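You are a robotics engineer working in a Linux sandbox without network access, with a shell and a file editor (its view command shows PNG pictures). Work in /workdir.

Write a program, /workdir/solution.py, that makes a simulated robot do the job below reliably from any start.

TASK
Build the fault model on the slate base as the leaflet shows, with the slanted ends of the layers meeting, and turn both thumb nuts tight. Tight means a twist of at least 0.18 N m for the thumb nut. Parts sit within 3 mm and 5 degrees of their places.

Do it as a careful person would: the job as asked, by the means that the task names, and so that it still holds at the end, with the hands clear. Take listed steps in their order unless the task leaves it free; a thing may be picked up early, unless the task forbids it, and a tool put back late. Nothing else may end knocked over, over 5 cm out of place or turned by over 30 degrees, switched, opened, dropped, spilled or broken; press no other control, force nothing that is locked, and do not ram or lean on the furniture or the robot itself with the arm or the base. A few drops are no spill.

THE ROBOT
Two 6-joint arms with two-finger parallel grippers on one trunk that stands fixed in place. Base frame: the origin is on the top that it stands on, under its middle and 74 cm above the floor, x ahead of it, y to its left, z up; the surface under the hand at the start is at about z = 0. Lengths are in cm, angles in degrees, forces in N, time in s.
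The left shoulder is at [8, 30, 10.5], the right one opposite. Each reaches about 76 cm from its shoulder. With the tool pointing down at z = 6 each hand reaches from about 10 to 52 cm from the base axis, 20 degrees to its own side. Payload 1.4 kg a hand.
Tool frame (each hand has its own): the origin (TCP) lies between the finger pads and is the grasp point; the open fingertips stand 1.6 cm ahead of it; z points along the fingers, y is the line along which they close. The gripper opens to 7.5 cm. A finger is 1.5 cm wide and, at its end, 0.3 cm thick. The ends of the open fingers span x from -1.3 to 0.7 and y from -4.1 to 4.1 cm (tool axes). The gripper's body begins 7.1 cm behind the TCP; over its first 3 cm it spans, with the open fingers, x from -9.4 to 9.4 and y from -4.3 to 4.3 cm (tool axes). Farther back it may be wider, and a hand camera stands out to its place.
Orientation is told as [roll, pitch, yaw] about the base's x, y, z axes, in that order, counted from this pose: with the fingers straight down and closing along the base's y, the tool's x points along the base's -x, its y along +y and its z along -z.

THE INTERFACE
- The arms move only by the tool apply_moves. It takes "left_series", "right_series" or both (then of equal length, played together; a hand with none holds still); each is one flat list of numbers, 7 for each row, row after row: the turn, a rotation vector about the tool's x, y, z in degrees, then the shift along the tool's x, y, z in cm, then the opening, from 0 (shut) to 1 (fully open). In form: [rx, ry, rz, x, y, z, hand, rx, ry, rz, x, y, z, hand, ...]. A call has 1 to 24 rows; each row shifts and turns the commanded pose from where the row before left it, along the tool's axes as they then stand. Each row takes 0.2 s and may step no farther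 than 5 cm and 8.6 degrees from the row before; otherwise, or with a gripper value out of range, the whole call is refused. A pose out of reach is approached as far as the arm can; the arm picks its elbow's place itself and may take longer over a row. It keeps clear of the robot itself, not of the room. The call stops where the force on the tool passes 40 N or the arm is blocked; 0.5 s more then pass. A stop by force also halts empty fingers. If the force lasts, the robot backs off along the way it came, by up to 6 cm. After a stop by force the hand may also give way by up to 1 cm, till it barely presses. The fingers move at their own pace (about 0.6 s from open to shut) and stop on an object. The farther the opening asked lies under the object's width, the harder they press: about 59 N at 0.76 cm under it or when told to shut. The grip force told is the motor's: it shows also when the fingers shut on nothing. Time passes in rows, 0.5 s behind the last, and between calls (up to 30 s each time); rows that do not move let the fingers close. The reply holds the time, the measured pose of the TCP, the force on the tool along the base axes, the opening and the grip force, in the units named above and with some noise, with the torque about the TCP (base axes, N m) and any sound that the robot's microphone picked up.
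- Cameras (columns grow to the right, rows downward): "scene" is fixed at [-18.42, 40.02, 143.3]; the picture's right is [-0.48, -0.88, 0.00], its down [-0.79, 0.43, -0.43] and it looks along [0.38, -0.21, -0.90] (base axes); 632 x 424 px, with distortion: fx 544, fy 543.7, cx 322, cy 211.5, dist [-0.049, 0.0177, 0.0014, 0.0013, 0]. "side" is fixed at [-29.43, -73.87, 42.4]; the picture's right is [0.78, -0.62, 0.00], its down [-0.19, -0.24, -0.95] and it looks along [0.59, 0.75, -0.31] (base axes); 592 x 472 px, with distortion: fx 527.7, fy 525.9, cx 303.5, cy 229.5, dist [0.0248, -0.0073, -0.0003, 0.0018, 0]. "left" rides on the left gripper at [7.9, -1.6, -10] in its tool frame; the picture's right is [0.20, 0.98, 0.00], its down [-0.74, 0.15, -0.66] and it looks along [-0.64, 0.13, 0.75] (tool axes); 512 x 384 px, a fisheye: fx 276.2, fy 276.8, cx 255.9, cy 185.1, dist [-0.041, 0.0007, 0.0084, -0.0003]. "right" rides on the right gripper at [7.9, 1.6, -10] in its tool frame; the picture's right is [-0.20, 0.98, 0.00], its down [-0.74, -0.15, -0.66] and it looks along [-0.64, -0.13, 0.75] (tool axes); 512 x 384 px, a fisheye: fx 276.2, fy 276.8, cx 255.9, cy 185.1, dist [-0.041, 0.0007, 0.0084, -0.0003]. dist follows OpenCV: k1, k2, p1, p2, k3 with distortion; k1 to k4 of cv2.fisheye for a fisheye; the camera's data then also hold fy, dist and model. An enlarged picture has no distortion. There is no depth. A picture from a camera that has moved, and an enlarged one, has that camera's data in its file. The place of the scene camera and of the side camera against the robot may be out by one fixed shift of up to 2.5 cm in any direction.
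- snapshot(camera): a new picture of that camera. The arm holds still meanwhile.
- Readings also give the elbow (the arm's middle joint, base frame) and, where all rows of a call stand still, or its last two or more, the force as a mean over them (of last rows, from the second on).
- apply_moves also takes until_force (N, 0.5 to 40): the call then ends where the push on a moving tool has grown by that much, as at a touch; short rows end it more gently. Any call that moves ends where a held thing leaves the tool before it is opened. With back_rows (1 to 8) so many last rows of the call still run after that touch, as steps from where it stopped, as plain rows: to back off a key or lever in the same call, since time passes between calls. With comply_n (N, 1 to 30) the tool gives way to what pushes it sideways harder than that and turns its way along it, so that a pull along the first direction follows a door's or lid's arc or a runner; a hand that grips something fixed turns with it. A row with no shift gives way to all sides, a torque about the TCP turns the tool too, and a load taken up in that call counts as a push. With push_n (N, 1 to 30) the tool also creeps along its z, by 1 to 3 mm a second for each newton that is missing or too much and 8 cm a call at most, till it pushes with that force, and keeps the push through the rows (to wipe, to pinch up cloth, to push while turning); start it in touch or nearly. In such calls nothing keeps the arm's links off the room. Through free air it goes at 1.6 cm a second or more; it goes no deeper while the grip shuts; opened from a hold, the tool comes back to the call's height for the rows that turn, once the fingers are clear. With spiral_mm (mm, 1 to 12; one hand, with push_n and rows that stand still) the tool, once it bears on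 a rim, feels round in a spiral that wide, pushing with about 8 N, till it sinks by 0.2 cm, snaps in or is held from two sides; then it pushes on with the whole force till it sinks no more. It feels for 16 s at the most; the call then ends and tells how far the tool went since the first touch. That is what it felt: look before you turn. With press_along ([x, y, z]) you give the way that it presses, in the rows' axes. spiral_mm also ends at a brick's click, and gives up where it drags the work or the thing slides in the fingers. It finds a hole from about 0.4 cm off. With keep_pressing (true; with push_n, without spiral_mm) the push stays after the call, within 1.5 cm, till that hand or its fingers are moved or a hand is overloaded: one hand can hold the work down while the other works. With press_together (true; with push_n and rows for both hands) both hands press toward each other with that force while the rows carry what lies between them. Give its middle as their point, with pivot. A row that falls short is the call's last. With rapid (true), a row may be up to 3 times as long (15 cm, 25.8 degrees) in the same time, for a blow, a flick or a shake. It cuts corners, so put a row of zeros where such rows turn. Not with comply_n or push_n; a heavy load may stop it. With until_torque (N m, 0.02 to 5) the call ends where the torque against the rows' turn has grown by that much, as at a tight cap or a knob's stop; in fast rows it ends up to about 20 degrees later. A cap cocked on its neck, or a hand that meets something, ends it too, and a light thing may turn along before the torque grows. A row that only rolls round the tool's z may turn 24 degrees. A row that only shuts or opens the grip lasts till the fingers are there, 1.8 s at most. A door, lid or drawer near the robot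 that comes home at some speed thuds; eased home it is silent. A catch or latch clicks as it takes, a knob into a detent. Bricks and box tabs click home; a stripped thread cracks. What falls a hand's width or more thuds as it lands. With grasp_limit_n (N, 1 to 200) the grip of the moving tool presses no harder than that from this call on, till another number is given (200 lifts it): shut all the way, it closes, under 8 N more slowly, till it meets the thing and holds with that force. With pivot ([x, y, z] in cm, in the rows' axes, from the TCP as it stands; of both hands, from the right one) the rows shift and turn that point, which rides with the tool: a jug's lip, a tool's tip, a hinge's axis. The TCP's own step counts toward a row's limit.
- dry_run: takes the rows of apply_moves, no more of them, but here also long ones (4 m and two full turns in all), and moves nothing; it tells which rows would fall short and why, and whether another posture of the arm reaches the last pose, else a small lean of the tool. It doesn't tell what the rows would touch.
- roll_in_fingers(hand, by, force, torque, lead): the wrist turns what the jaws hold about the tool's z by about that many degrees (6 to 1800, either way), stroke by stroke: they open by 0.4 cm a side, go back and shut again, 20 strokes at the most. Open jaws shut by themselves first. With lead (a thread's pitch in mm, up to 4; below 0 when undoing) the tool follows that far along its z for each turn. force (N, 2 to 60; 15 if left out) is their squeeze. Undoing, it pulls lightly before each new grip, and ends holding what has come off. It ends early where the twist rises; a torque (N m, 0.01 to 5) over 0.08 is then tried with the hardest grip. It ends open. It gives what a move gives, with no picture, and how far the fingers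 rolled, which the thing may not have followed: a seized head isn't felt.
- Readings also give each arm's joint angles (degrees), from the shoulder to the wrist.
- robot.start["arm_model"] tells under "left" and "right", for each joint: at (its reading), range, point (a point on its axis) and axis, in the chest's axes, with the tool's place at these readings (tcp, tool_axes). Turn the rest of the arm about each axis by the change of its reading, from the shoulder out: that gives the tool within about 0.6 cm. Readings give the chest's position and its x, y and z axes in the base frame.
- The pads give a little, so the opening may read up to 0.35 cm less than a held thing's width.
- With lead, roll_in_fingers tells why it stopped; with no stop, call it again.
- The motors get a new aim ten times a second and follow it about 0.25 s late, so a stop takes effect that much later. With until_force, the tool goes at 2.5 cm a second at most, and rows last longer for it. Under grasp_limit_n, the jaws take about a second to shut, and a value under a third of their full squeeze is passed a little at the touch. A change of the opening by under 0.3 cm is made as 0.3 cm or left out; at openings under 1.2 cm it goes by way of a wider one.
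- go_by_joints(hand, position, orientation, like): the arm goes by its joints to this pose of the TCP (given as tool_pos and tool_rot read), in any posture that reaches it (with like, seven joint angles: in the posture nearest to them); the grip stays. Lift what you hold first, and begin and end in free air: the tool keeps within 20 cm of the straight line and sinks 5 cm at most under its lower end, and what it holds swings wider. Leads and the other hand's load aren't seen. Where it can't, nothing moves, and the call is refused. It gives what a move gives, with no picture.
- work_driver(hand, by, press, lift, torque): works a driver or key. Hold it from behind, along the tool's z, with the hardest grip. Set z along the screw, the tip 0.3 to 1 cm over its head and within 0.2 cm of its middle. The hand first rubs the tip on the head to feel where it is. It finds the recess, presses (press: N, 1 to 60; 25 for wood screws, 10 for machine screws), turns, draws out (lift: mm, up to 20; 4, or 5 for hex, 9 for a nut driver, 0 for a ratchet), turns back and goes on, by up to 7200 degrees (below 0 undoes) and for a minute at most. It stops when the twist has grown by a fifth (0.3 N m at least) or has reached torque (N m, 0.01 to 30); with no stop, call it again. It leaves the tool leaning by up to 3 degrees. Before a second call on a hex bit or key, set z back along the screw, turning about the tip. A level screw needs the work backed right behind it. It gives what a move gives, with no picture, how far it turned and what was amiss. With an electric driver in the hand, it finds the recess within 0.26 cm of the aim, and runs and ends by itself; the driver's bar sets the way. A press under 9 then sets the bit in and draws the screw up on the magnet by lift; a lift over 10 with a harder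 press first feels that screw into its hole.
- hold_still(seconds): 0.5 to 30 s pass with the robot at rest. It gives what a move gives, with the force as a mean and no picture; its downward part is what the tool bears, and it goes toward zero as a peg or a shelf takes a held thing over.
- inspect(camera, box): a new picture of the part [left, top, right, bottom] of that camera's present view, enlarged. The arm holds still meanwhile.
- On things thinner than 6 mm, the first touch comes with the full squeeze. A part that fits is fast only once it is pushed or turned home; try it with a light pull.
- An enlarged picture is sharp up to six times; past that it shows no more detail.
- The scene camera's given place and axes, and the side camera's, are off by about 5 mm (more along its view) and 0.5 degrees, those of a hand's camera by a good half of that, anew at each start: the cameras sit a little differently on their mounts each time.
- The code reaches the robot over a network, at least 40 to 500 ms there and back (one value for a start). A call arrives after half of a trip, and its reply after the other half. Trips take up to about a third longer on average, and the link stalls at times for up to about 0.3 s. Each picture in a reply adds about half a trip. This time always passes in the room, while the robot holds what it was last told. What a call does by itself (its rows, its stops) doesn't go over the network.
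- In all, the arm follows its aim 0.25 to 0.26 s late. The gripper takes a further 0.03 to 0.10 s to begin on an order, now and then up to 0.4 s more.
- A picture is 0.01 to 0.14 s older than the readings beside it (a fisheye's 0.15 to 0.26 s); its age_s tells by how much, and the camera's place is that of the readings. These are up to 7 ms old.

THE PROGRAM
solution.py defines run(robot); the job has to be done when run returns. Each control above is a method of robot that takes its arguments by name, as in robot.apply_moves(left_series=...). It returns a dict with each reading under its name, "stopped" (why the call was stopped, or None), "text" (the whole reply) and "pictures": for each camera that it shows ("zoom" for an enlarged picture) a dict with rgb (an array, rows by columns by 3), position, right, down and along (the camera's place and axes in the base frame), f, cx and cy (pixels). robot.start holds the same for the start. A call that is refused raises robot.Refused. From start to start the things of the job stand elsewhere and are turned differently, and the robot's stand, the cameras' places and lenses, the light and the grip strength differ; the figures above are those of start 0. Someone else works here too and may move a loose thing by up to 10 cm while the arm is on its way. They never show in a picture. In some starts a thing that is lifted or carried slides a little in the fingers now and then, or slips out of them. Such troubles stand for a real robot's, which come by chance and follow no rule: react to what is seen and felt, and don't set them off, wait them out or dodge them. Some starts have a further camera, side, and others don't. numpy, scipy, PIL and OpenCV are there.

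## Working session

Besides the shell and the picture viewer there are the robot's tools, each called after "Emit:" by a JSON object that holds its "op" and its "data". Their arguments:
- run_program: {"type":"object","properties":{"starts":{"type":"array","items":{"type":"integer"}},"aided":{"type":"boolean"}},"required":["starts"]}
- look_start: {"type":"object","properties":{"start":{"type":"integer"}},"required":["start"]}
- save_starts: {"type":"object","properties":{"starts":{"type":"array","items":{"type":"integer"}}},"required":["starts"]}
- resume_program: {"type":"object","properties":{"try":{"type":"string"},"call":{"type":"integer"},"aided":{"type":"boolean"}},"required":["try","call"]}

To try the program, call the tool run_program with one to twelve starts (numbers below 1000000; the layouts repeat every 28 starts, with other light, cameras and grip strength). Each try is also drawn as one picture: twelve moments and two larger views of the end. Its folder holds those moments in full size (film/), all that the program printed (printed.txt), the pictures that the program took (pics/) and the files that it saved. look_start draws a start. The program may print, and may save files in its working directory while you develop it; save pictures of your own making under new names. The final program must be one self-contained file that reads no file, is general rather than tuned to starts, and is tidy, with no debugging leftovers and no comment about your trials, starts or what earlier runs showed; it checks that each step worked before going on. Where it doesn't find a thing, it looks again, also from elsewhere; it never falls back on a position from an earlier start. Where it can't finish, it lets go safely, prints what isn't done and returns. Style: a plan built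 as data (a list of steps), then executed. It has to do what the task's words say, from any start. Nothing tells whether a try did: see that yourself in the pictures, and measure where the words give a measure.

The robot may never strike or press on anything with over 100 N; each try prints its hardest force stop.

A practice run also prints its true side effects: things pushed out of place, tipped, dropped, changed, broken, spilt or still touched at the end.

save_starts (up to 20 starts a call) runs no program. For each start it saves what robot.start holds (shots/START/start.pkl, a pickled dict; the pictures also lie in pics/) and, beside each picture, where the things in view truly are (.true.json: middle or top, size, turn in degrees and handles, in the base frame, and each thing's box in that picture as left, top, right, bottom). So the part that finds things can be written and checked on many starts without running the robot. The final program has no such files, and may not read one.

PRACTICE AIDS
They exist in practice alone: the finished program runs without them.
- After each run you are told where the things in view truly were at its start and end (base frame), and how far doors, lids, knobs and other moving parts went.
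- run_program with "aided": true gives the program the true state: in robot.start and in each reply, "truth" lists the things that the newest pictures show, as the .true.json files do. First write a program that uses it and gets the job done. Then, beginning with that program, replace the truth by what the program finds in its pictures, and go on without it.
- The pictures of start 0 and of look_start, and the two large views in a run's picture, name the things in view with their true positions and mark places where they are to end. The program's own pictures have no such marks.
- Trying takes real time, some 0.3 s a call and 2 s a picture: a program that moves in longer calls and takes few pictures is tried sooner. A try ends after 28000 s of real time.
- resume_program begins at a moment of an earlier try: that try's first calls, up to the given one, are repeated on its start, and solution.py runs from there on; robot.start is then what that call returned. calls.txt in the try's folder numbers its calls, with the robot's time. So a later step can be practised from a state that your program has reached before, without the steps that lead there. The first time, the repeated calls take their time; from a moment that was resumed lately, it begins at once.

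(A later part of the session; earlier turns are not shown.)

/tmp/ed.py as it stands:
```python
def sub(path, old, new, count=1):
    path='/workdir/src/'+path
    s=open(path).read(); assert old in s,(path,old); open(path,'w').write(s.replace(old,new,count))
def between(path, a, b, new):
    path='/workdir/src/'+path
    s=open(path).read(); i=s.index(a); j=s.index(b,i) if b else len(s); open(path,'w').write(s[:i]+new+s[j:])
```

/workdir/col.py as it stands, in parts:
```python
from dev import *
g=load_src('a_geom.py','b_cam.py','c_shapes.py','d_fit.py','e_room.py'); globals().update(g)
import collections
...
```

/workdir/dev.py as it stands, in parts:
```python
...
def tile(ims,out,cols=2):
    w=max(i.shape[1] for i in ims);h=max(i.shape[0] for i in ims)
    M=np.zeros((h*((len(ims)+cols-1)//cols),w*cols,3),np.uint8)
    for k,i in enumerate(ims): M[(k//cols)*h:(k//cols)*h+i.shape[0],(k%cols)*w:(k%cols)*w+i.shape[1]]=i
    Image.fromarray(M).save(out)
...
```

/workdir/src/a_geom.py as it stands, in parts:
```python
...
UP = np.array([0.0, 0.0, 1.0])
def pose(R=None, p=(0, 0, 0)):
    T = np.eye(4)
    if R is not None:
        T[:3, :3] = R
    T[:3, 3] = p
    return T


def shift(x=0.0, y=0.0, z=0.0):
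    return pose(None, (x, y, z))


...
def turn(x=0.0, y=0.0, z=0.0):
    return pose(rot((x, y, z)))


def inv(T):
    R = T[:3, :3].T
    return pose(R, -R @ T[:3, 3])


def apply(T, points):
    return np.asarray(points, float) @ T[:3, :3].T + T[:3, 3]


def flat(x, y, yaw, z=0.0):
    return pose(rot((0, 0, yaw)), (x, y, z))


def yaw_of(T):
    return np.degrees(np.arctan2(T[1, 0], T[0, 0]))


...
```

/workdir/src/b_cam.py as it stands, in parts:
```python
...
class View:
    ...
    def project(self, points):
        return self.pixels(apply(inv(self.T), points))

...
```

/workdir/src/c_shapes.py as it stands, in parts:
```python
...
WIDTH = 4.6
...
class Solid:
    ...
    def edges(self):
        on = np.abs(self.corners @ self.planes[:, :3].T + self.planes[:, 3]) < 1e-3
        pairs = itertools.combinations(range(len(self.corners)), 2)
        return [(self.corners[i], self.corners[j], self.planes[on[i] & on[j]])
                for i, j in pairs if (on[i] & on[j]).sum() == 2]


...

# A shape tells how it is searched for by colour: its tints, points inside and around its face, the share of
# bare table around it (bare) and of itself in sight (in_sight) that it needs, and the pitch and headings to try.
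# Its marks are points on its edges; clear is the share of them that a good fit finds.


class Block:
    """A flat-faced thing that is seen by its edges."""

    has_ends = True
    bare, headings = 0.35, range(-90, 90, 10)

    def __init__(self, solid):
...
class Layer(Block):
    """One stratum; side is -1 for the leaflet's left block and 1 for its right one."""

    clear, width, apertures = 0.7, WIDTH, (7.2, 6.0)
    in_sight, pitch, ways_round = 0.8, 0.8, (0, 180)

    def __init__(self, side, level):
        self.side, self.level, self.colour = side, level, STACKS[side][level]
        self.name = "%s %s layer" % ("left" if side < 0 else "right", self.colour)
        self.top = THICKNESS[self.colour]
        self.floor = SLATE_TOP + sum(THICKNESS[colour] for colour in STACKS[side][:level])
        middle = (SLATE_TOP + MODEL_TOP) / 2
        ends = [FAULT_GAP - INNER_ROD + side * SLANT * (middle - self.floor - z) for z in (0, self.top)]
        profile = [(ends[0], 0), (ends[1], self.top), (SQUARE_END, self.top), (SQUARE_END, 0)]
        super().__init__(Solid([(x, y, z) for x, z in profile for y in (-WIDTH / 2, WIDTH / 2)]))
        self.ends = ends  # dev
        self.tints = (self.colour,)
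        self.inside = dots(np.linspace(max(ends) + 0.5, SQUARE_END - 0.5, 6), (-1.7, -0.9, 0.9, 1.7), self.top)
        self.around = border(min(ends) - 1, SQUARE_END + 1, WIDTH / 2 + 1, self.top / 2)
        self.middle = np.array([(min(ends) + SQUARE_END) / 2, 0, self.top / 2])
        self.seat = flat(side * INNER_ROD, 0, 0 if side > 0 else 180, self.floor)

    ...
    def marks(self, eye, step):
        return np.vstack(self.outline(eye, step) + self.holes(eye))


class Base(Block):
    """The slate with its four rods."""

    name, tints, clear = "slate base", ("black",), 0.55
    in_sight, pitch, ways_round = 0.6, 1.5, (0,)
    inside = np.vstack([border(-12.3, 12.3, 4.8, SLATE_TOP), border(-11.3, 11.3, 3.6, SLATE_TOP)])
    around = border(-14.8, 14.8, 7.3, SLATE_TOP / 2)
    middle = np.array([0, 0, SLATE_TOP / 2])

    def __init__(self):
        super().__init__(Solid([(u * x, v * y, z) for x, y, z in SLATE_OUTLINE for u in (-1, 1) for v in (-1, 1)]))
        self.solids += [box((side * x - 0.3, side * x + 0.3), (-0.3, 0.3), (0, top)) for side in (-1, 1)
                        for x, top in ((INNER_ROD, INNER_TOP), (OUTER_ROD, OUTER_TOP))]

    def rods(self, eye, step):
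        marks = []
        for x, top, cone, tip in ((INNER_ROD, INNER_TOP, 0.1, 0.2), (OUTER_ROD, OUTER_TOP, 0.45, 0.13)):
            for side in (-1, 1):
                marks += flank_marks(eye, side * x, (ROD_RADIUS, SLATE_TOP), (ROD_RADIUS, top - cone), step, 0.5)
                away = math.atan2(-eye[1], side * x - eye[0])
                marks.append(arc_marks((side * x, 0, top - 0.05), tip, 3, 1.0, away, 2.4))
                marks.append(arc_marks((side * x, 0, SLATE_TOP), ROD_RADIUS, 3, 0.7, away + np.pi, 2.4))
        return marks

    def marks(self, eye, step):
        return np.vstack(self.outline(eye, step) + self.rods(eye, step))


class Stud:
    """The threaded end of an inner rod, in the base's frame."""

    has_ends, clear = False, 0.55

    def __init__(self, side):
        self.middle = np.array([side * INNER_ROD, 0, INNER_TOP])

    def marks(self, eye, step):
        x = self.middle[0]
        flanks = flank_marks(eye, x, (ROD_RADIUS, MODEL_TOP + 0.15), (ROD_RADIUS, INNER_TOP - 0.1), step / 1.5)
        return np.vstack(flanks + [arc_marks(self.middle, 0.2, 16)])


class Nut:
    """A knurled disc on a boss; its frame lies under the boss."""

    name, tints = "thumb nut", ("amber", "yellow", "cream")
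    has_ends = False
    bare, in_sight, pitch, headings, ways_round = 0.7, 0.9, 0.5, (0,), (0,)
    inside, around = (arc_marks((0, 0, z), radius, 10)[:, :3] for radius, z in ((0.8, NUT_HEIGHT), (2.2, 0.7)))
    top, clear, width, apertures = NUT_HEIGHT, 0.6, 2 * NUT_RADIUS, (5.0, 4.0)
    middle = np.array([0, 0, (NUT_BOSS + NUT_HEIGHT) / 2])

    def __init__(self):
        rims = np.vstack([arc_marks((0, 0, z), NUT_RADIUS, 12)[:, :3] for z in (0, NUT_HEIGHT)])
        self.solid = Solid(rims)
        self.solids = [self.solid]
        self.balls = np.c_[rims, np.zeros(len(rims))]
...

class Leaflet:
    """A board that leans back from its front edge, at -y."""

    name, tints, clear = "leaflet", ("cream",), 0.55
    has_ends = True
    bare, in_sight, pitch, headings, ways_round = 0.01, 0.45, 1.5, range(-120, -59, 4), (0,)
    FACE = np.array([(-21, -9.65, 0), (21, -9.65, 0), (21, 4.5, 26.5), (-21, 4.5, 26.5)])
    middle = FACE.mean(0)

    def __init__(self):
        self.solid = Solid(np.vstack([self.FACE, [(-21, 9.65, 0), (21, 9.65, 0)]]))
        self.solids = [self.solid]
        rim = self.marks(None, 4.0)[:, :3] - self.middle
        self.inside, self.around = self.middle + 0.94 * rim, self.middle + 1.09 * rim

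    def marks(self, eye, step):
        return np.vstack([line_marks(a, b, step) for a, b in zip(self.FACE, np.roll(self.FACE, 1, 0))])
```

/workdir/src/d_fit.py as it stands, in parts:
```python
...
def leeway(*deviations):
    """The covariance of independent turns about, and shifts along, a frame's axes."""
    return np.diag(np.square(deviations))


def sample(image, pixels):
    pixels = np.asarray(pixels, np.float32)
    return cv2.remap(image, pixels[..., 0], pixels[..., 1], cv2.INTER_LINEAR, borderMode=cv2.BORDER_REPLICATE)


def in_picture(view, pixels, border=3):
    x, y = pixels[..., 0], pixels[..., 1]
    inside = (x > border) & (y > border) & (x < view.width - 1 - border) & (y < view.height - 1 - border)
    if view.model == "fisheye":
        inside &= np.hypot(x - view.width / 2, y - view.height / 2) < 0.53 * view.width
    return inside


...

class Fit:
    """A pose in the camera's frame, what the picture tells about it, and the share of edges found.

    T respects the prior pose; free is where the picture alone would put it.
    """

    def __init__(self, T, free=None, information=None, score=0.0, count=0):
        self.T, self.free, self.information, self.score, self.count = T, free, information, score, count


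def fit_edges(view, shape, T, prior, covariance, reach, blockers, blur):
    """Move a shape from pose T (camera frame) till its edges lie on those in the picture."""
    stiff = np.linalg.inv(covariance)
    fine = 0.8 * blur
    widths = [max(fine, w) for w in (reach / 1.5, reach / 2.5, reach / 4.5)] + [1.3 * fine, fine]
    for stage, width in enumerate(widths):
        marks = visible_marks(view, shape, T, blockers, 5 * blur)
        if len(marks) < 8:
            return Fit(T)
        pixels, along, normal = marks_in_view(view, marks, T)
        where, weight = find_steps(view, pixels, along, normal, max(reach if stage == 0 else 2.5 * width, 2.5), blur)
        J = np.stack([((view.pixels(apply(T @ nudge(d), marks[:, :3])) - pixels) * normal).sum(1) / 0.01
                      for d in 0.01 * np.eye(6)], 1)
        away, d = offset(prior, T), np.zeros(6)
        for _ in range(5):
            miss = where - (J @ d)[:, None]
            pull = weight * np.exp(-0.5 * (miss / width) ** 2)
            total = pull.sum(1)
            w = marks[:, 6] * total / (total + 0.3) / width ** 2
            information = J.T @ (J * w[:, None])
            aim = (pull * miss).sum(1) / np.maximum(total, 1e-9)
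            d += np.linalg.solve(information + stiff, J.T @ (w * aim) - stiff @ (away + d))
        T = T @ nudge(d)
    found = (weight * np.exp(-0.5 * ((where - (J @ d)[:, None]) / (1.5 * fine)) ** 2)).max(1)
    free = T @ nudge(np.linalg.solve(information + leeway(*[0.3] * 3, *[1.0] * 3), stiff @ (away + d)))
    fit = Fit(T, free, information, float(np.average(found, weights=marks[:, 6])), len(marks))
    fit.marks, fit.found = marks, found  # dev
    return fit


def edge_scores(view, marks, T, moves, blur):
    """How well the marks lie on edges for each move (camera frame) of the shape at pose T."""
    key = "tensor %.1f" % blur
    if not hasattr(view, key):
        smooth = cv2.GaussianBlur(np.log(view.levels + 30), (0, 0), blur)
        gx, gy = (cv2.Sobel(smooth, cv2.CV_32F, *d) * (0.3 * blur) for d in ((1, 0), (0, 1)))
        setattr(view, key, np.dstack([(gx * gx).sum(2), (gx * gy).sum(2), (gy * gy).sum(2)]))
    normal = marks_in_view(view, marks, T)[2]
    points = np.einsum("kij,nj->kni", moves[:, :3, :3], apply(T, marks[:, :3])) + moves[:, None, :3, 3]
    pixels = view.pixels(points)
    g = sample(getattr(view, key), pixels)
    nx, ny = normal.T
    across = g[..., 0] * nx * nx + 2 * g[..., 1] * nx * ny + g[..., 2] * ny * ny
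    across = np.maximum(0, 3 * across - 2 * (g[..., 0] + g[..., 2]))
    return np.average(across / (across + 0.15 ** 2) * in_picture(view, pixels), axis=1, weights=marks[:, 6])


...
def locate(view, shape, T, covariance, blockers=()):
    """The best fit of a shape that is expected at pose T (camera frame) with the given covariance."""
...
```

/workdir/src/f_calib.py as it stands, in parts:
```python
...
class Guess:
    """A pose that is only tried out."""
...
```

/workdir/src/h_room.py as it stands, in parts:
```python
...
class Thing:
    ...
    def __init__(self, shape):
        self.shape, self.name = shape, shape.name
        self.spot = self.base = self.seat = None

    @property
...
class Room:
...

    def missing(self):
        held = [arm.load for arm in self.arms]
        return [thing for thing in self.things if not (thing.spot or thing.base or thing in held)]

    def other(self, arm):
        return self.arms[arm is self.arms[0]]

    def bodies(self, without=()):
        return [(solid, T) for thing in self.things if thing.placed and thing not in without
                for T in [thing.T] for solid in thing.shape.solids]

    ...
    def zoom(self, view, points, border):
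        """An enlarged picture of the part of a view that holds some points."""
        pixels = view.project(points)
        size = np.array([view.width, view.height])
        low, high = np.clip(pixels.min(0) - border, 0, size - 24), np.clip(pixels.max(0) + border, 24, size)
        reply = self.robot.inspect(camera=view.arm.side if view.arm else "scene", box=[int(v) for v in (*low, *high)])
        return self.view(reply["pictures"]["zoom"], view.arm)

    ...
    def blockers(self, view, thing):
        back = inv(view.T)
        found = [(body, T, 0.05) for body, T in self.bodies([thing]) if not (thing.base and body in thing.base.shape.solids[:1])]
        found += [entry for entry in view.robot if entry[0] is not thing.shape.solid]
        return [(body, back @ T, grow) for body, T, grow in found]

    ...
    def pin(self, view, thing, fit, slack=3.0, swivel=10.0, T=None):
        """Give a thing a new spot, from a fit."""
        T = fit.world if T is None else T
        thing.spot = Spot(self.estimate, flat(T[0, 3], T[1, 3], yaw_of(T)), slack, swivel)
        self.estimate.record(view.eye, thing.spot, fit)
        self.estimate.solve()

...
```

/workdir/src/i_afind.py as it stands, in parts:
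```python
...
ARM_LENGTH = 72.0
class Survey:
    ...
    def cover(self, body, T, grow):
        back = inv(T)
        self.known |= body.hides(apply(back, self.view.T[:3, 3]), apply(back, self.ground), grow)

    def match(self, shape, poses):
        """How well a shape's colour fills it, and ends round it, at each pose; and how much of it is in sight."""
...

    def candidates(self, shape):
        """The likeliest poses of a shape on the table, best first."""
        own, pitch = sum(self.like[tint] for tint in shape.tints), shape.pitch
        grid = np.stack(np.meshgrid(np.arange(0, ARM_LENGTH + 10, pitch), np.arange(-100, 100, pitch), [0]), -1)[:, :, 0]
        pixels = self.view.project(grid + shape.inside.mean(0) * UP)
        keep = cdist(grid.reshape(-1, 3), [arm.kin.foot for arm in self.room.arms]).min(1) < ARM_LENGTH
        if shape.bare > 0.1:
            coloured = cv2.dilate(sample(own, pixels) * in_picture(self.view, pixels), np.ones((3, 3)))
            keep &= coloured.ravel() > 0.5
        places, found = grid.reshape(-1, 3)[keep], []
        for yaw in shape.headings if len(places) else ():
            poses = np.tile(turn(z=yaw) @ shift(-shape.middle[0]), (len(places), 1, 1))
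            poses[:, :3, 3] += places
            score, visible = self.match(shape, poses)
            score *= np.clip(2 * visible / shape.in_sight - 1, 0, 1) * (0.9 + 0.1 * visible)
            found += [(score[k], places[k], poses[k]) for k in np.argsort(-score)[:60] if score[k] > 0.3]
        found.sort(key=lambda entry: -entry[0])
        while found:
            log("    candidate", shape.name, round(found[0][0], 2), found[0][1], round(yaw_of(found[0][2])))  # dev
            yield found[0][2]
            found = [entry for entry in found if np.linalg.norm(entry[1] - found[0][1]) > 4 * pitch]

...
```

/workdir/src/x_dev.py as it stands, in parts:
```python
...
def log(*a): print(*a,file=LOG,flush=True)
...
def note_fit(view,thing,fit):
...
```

```bash
cd /workdir && grep -v "  fit " /tmp/w/log.txt | awk '/===== 37/,/===== 41/' | head -40; grep -v "  fit " /tmp/w/log.txt | awk '/===== 49/,/===== 52/' ; grep "identify.*blue" /tmp/w/log.txt | grep -E "\[.*,.*,.*,.*\]" | sed 's/np.float64//g'
```

```text
===== 37
    candidate slate base 0.84 [39.  18.5  0. ] 80
    identify slate base [0.83]
    candidate leaflet 0.76 [61.5 15.5  0. ] -100
    identify leaflet [0.97]
    candidate left pink layer 0.83 [18.4 28.8  0. ] -50
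    identify left pink layer [0.63, 0.93]
    candidate left red layer 0.97 [ 19.2 -24.8   0. ] -20
    identify left red layer [0.67, 0.95, 0.67, 0.88]
    candidate left black layer 0.99 [49.6 65.6  0. ] -30
    identify left black layer [0.79, 0.96, 0.77, 0.89]
    candidate left blue layer 0.98 [13.6 -8.   0. ] -90
    identify left blue layer [0.93, 0.68, 0.89, 0.66]
    candidate left cream layer 0.98 [26.4 48.   0. ] -40
    identify right cream layer [0.81, 0.7, 0.94, 0.76]
    candidate left cream layer 0.7 [24.  50.4  0. ] -40
    identify left cream layer [0.76, 0.42]
    candidate left green layer 0.98 [28.8 -4.   0. ] -30
    identify left green layer [0.93, 0.53, 0.68, 0.5]
    candidate right red layer 0.99 [10.4 13.6  0. ] -40
    identify right red layer [0.68, 0.93]
    candidate right black layer 0.99 [50.4 46.4  0. ] 80
    identify right black layer [0.94, 0.7]
    candidate right blue layer 0.99 [ 40.8 -14.4   0. ] -50
    identify right blue layer [0.94, 0.66]
    candidate right yellow layer 0.98 [ 57.6 -14.4   0. ] 40
    identify right yellow layer [0.75, 0.96]
    candidate right green layer 1.0 [41.6 48.8  0. ] 70
    identify right green layer [0.7, 0.93]
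    candidate thumb nut 0.99 [41. -2.  0.] 0
    identify thumb nut [0.91, 0.91]
    candidate thumb nut 0.67 [28. 16.  0.] 0
    identify thumb nut [0.91]
===== 41
===== 49
    candidate slate base 0.81 [ 42.  -11.5   0. ] -70
    identify slate base [0.83]
    candidate leaflet 0.79 [64.5 -8.5  0. ] -84
    identify leaflet [0.97]
    candidate left pink layer 0.99 [29.6 12.8  0. ] 60
    identify left pink layer [0.63, 0.88]
    candidate left red layer 0.94 [ 52.  -52.8   0. ] 20
    identify left red layer [0.7, 0.95, 0.67, 0.63]
    candidate left black layer 0.91 [35.2 32.8  0. ] -90
    identify right black layer [0.7, 0.79, 0.73, 0.96]
    candidate left black layer 0.88 [52.  23.2  0. ] -30
    identify left black layer [0.96, 0.78]
    candidate left blue layer 1.0 [ 24.  -10.4   0. ] -10
    identify left blue layer [0.67, 0.88, 0.69, 0.84]
    candidate left cream layer 1.0 [16.8  8.   0. ] -30
    identify left cream layer [0.83, 0.64, 0.8, 0.63]
    candidate left green layer 0.84 [39.2 19.2  0. ] -90
    identify right green layer [0.53, 0.51, 0.57, 0.58]
    candidate left green layer 0.79 [40.  14.4  0. ] -90
    identify left green layer [0.78, 0.63, 0.55, 0.6]
    candidate right red layer 1.0 [ 27.2 -22.4   0. ] -10
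    identify right red layer [0.96, 0.67]
    candidate right blue layer 0.99 [ 36.8 -46.4   0. ] -80
    identify right blue layer [0.92, 0.69]
    candidate right cream layer 0.83 [17.6 22.4  0. ] -90
    identify right cream layer [0.73, 0.64]
    candidate right yellow layer 0.9 [ 48. -40.   0.] -90
    identify right yellow layer [0.75, 0.94]
    candidate right green layer 0.5 [41.6 21.6  0. ] 10
    identify right green layer [0.29, 0.27]
    candidate right green layer 0.5 [40.8 17.6  0. ] -60
    identify right green layer [0.38, 0.33]
    candidate right green layer 0.42 [37.6 20.   0. ] 20
    identify right green layer [0.19, 0.25]
    candidate right green layer 0.41 [37.6 24.   0. ] -70
    identify right green layer [0.3, 0.28]
    candidate right green layer 0.3 [36.8 16.8  0. ] 70
    identify right green layer [0.25, 0.26]
    candidate thumb nut 0.82 [ 15.  -21.5   0. ] 0
    identify thumb nut [0.88, 0.88]
    candidate thumb nut 0.42 [20. 20.  0.] 0
    identify thumb nut [0.0]
    candidate thumb nut 0.4 [28. 45.  0.] 0
    identify thumb nut [0.25]
    candidate thumb nut 0.38 [20.5 26.   0. ] 0
    identify thumb nut [0.0]
    candidate thumb nut 0.36 [70. 19.  0.] 0
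    identify thumb nut [0.4]
    candidate thumb nut 0.36 [76. 21.  0.] 0
    identify thumb nut [0.16]
    candidate right green layer 0.49 [40.8 21.6  0. ] 10
    identify right green layer [0.42, 0.4]
    candidate right green layer 0.45 [36.8 20.8  0. ] 20
    identify right green layer [0.37, 0.55]
    candidate right green layer 0.39 [38.4 24.   0. ] -90
    identify right green layer [0.44, 0.38]
    candidate right green layer 0.34 [40.  18.4  0. ] -50
    identify right green layer [0.46, 0.46]
    candidate thumb nut 0.37 [75.  21.5  0. ] 0
    identify thumb nut [0.18]
    candidate thumb nut 0.36 [28.5 45.5  0. ] 0
    identify thumb nut [0.31]
    candidate thumb nut 0.35 [74. 26.  0.] 0
    identify thumb nut [0.38]
    candidate thumb nut 0.31 [73.5 30.   0. ] 0
    identify thumb nut [0.31]
===== 52
    identify right blue layer [0.87, 0.69, 0.97, 0.74]
    identify right blue layer [0.85, 0.67, 0.96, 0.77]
    identify right blue layer [0.85, 0.68, 0.96, 0.73]
    identify left blue layer [0.72, 0.94, 0.76, 0.9]
    identify left blue layer [0.93, 0.68, 0.89, 0.66]
    identify left blue layer [0.71, 0.94, 0.72, 0.91]
    identify left blue layer [0.67, 0.88, 0.69, 0.84]
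    identify right blue layer [0.65, 0.84, 0.72, 0.93]
    identify right blue layer [0.64, 0.82, 0.69, 0.93]
    identify left blue layer [0.67, 0.96, 0.69, 0.94]
    identify left blue layer [0.72, 0.95, 0.69, 0.93]
    identify left blue layer [0.64, 0.89, 0.65, 0.82]
```

```bash
cd /workdir && python3 - <<'E'
import sys; sys.path.insert(0,'/tmp')
from ed import *
between('d_fit.py','class Fit:','def fit_edges','''class Fit:
    """A pose in the camera's frame, and what the picture tells about it; found is how well each mark met an edge.

    T respects the prior pose; free is where the picture alone would put it.
    """

    def __init__(self, T, free=None, information=None, marks=np.zeros((0, 7)), found=np.zeros(0)):
        self.T, self.free, self.information, self.marks, self.found = T, free, information, marks, found
        self.count, self.weights = len(marks), marks[:, 6] / (marks[:, 6].sum() + 1e-9)
        self.score = self.weights @ found

    def evidence(self, shape):
        """Above zero where the edges that tell a shape from its likes were found."""
        return (self.weights * (self.found - 0.45))[self.marks[:, 0] < shape.telling].sum()


''')
between('d_fit.py','    fit = Fit(T, free, information, float','def edge_scores','''    return Fit(T, free, information, marks, found)


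''')
sub('c_shapes.py','''        self.ends = ends  # dev
        self.tints = (self.colour,)
''','''        self.ends = ends  # dev
        self.tints, self.telling = (self.colour,), max(ends) + 0.01
''')
sub('c_shapes.py','''# A shape tells how it is searched for by colour: its tints, points inside and around its face, the share of
# bare table around it (bare) and of itself in sight (in_sight) that it needs, and the pitch and headings to try.
# Its marks are points on its edges; clear is the share of them that a good fit finds.


class Block:
    """A flat-faced thing that is seen by its edges."""

    has_ends = True
    bare, headings = 0.35, range(-90, 90, 10)
''','''class Shape:
    """How a thing is searched for.

    By colour: it has tints, and points inside and around its face; it needs a share of bare table around it and
    a share of itself in sight; pitch, headings and ways_round are the poses to try.
    By its edges: marks gives points on them; clear is the share of them that a good fit finds; those at an x
    below telling tell it from its likes.
    """

    bare, in_sight, pitch, headings, ways_round = 0.35, 0.8, 0.8, range(-90, 90, 10), (0,)
    clear, telling, has_ends = 0.55, math.inf, True


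class Block(Shape):
    """A flat-faced thing."""
''')
sub('c_shapes.py','''    clear, width, apertures = 0.7, WIDTH, (7.2, 6.0)
    in_sight, pitch, ways_round = 0.8, 0.8, (0, 180)
''','''    clear, ways_round = 0.7, (0, 180)
    width, apertures = WIDTH, (7.2, 6.0)
''')
sub('c_shapes.py','''    name, tints, clear = "slate base", ("black",), 0.55
    in_sight, pitch, ways_round = 0.6, 1.5, (0,)
''','''    name, tints = "slate base", ("black",)
    in_sight, pitch = 0.6, 1.5
''')
sub('c_shapes.py','class Stud:','class Stud(Shape):')
sub('c_shapes.py','    has_ends, clear = False, 0.55\n','    has_ends = False\n')
sub('c_shapes.py','class Nut:','class Nut(Shape):')
sub('c_shapes.py','''    has_ends = False
    bare, in_sight, pitch, headings, ways_round = 0.7, 0.9, 0.5, (0,), (0,)
''','''    bare, in_sight, pitch, headings, has_ends = 0.7, 0.9, 0.5, (0,), False
''')
sub('c_shapes.py','class Leaflet:','class Leaflet(Shape):')
sub('c_shapes.py','''    name, tints, clear = "leaflet", ("cream",), 0.55
    has_ends = True
    bare, in_sight, pitch, headings, ways_round = 0.01, 0.45, 1.5, range(-120, -59, 4), (0,)
''','''    name, tints = "leaflet", ("cream",)
    bare, in_sight, pitch, headings = 0.01, 0.45, 1.5, range(-120, -59, 4)
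''')
between('i_afind.py','    def candidates(',None,'''    def likeliest(self, shape, tried):
        """The best match of a shape on the table, away from places already tried: its score and its middle's pose."""
        own, pitch = sum(self.like[tint] for tint in shape.tints), shape.pitch
        grid = np.stack(np.meshgrid(np.arange(0, ARM_LENGTH + 10, pitch), np.arange(-100, 100, pitch), 0), -1)[:, :, 0]
        pixels, places = self.view.project(grid + shape.inside.mean(0) * UP), grid.reshape(-1, 3)
        keep = cdist(places, [arm.kin.foot for arm in self.room.arms]).min(1) < ARM_LENGTH
        if shape.bare > 0.1:
            keep &= cv2.dilate(sample(own, pixels) * in_picture(self.view, pixels), np.ones((3, 3))).ravel() > 0.5
        for T in tried:
            keep &= np.linalg.norm(places - T[:3, 3], axis=1) > 5 * pitch
        places, best = places[keep], (0.0, None)
        for yaw in shape.headings if len(places) else ():
            poses = np.tile(turn(z=yaw) @ shift(-shape.middle[0]), (len(places), 1, 1))
            poses[:, :3, 3] += places
            score, visible = self.match(shape, poses)
            score *= np.clip(2 * visible / shape.in_sight - 1, 0, 1) * (0.9 + 0.1 * visible)
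            if score.max() > best[0]:
                best = (score.max(), flat(*places[score.argmax(), :2], yaw))
        return best

    def identify(self, kin, middle):
        """Find out from an enlarged picture which of some like things lies at a pose, and give it its spot."""
        room, first = self.room, kin[0].shape
        outline = np.vstack([first.around] + [solid.corners for solid in first.solids]) - (first.middle[0], 0, 0)
        view, fits = room.zoom(self.view, apply(middle, outline), 10), []
        doubt = leeway(0.7, 0.7, 5, first.pitch, first.pitch, 0.5)
        for thing, swivel in itertools.product(kin, first.ways_round):
            spot, thing.spot = thing.spot, Guess(middle @ turn(z=swivel) @ shift(-thing.shape.middle[0]))
            fit = locate(view, thing.shape, inv(view.T) @ thing.T, doubt, room.blockers(view, thing))
            fit.world, thing.spot = view.T @ fit.T, spot
            fits.append((fit.score + 2 * fit.evidence(thing.shape) - 1e-6 * (spot is not None), thing, fit))
        _, thing, fit = max(fits, key=lambda entry: entry[0])
        note_fit(view, thing, fit)  # dev
        log("    identify", thing.name, *["%.2f/%.3f" % (f.score, f.evidence(t.shape)) for _, t, f in fits])  # dev
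        if fit.count >= 20 and fit.score > thing.shape.clear and fit.evidence(thing.shape) > 0.01:
            if thing.spot:
                next(other for other in kin if not other.spot).spot = thing.spot
            room.pin(view, thing, fit)
            for body, T in room.bodies([other for other in room.things if thing not in (other, other.base)]):
                self.cover(body, T, 0.2)

    def run(self):
        """Forget the spots that are seen to be empty, then look for all that is missing."""
        room = self.room
        for thing in room.layers + room.nuts:
            if thing.spot:
                near = np.array([shift(x, y) @ thing.T for x in (-0.5, 0, 0.5) for y in (-0.5, 0, 0.5)])
                score, visible = self.match(thing.shape, near)
                if visible.min() > 0.95 and score.max() < 0.3:
                    log("    gone", thing.name, score.max())  # dev
                    thing.spot = None
        for body, T in room.bodies():
            self.cover(body, T, 0.2)
        for name in dict.fromkeys(thing.kind for thing in room.missing()):
            kin, tried = [thing for thing in room.loose() if thing.kind == name], []
            while len(tried) < 5 and not all(thing.spot for thing in kin):
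                score, middle = max((self.likeliest(thing.shape, tried) for thing in kin), key=lambda entry: entry[0])
                if score < 0.4:
                    break
                log("    candidate", name, round(score, 2), middle[:2, 3], round(yaw_of(middle)))  # dev
                self.identify(kin, middle)
                tried.append(middle)
''')
between('h_room.py','    def missing(self):','    def other(','''    def loose(self):
        held = [arm.load for arm in self.arms]
        return [thing for thing in self.things if not thing.base and thing not in held]

    def missing(self):
        return [thing for thing in self.loose() if not thing.spot]

''')
sub('h_room.py','''        self.shape, self.name = shape, shape.name
''','''        self.shape, self.name = shape, shape.name
        self.kind = self.name.replace("left ", "").replace("right ", "")
''')
E
python3 t_find.py | sed 's/np.float64//g'; grep -v "  fit " /tmp/w/log.txt | awk '/===== 37/,/===== 41/' | grep cream; grep -v "  fit " /tmp/w/log.txt | awk '/===== 49/,/===== 52/' | grep -E "cream|green|nut" ; grep "identify.*blue" /tmp/w/log.txt
```

```text
28 t 13.0 zooms 16 [] [] median 0.8 [('leaflet', (1.0), 1)]
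31 t 11.1 zooms 16 [] [] median 1.6 [('leaflet', (0.6), 1)]
32 t 14.8 zooms 20 ['right black layer', 'thumb nut'] [] median 1.4 [('leaflet', (2.1), 2)]
33 t 11.7 zooms 16 [] [] median 1.2 []
37 t 11.8 zooms 16 ['left cream layer'] [] median 0.8 [('leaflet', (0.8), 0)]
41 t 11.9 zooms 16 [] [] median 1.9 [('leaflet', (1.8), 0)]
49 t 16.1 zooms 22 ['left green layer', 'right cream layer', 'thumb nut'] ['left green layer', 'thumb nut'] median 1.1 [('leaflet', (1.9), 0), ('left cream layer', (14.4), 66), ('right cream layer', (15.8), 65)]
52 t 12.4 zooms 16 [] [] median 1.4 [('leaflet', (1.6), 1)]
34 t 12.7 zooms 17 ['left cream layer'] [] median 1.9 [('leaflet', (2.1), 1)]
35 t 11.5 zooms 16 [] [] median 0.9 [('leaflet', (1.9), 0)]
38 t 11.4 zooms 16 [] [] median 1.4 [('leaflet', (2.4), 1)]
40 t 12.2 zooms 16 [] [] median 0.5 [('leaflet', (0.9), 0)]
    candidate cream layer 1.0 [26.4 48. ] -40
    identify right cream layer 0.81/-0.027 0.70/0.010 0.94/0.073 0.76/0.066
    candidate cream layer 0.99 [11.2 54.4] -90
    identify left cream layer 0.74/-0.033 0.92/0.032 0.74/0.002 0.87/-0.017
    candidate cream layer 1.0 [16.8  8. ] -30
    identify left cream layer 0.83/0.003 0.63/-0.021 0.80/-0.028 0.62/0.002
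    candidate cream layer 1.0 [17.6 23.2] -90
    identify left cream layer 0.89/0.093 0.68/0.018 0.73/-0.054 0.63/0.013
    candidate cream layer 0.45 [20.8  8.8] 50
    identify left cream layer 0.41/0.010 0.44/-0.016 0.41/-0.005 0.42/-0.019
    candidate cream layer 0.45 [17.6  4. ] 60
    identify left cream layer 0.32/-0.089 0.35/0.075 0.25/-0.066 0.24/0.024
    candidate cream layer 0.4 [74.4 38.4] -80
    identify right cream layer 0.41/-0.027 0.43/-0.032 0.42/-0.021 0.41/-0.018
    candidate green layer 0.98 [39.2 16.8] -80
    identify right green layer 0.78/-0.060 0.58/-0.046 0.92/0.046 0.70/0.049
    candidate thumb nut 0.83 [ 50.5 -45.5] 0
    identify thumb nut 0.18/-0.272 0.18/-0.272
    candidate thumb nut 0.82 [ 15.  -21.5] 0
    identify thumb nut 0.89/0.438 0.89/0.438
    candidate thumb nut 0.42 [20.   5.5] 0
    identify thumb nut 0.51/0.058 0.51/0.058
    candidate thumb nut 0.42 [20. 20.] 0
    identify thumb nut 0.29/-0.164 0.29/-0.164
    candidate thumb nut 0.4 [28. 45.] 0
    identify thumb nut 0.28/-0.168 0.28/-0.168
    candidate cream layer 1.0 [16.   8.8] -30
    identify left cream layer 0.83/0.020 0.71/-0.002 0.83/-0.000 0.74/0.017
    identify left blue layer 0.64/0.030 0.89/0.057 0.69/0.068 0.83/-0.017
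    identify right blue layer 0.87/0.025 0.69/0.058 0.97/0.077 0.73/0.064
    identify right blue layer 0.85/0.026 0.72/0.046 0.96/0.069 0.77/0.071
    identify left blue layer 0.71/0.036 0.96/0.101 0.72/0.064 0.94/0.051
    identify right blue layer 0.84/-0.021 0.66/-0.007 0.96/0.072 0.73/0.053
    identify left blue layer 0.97/0.101 0.68/0.018 0.89/0.003 0.70/0.051
    identify left blue layer 0.71/0.071 0.94/0.096 0.76/0.062 0.91/0.044
    identify right blue layer 0.80/-0.022 0.66/0.024 0.92/0.072 0.71/0.056
    identify left blue layer 0.93/0.090 0.68/0.060 0.89/0.002 0.68/0.060
    identify right blue layer 0.85/0.006 0.69/-0.008 0.94/0.076 0.71/0.062
    identify left blue layer 0.71/0.049 0.95/0.088 0.72/0.041 0.91/0.040
    identify right blue layer 0.86/0.002 0.63/-0.024 0.96/0.072 0.66/-0.001
    identify left blue layer 0.67/0.027 0.88/0.068 0.69/0.033 0.84/-0.000
    identify right blue layer 0.81/-0.008 0.60/-0.046 0.92/0.072 0.68/0.053
    identify right blue layer 0.65/0.014 0.84/-0.034 0.72/0.061 0.93/0.058
    identify left blue layer 0.68/0.037 0.94/0.076 0.70/0.068 0.91/0.004
    identify right blue layer 0.63/-0.036 0.82/-0.022 0.69/0.053 0.93/0.067
    identify left blue layer 0.65/0.025 0.92/0.092 0.69/0.029 0.86/0.023
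    identify right blue layer 0.83/0.008 0.70/0.041 0.94/0.063 0.73/0.061
    identify left blue layer 0.67/0.041 0.96/0.099 0.75/0.064 0.94/0.059
    identify left blue layer 0.72/0.043 0.95/0.099 0.72/0.066 0.93/0.045
    identify right blue layer 0.60/-0.015 0.84/-0.007 0.70/0.060 0.97/0.075
    identify left blue layer 0.63/0.024 0.89/0.076 0.66/0.034 0.82/-0.009
    identify right blue layer 0.72/0.058 0.84/0.035 0.73/0.077 0.95/0.064
```

```bash
cd /workdir && grep -B1 "identify left cream layer 0.83/0.003" /tmp/w/log.txt; n=$(grep -B1 "identify left cream layer 0.83/0.003" /tmp/w/log.txt | head -1 | awk '{print $2}'); cp /tmp/w/fit_$(printf %03d $n).jpg pics/f.jpg
```

```text
      fit 110 scene left cream layer 0.83 157
    identify left cream layer 0.83/0.003 0.63/-0.021 0.80/-0.028 0.62/0.002
```

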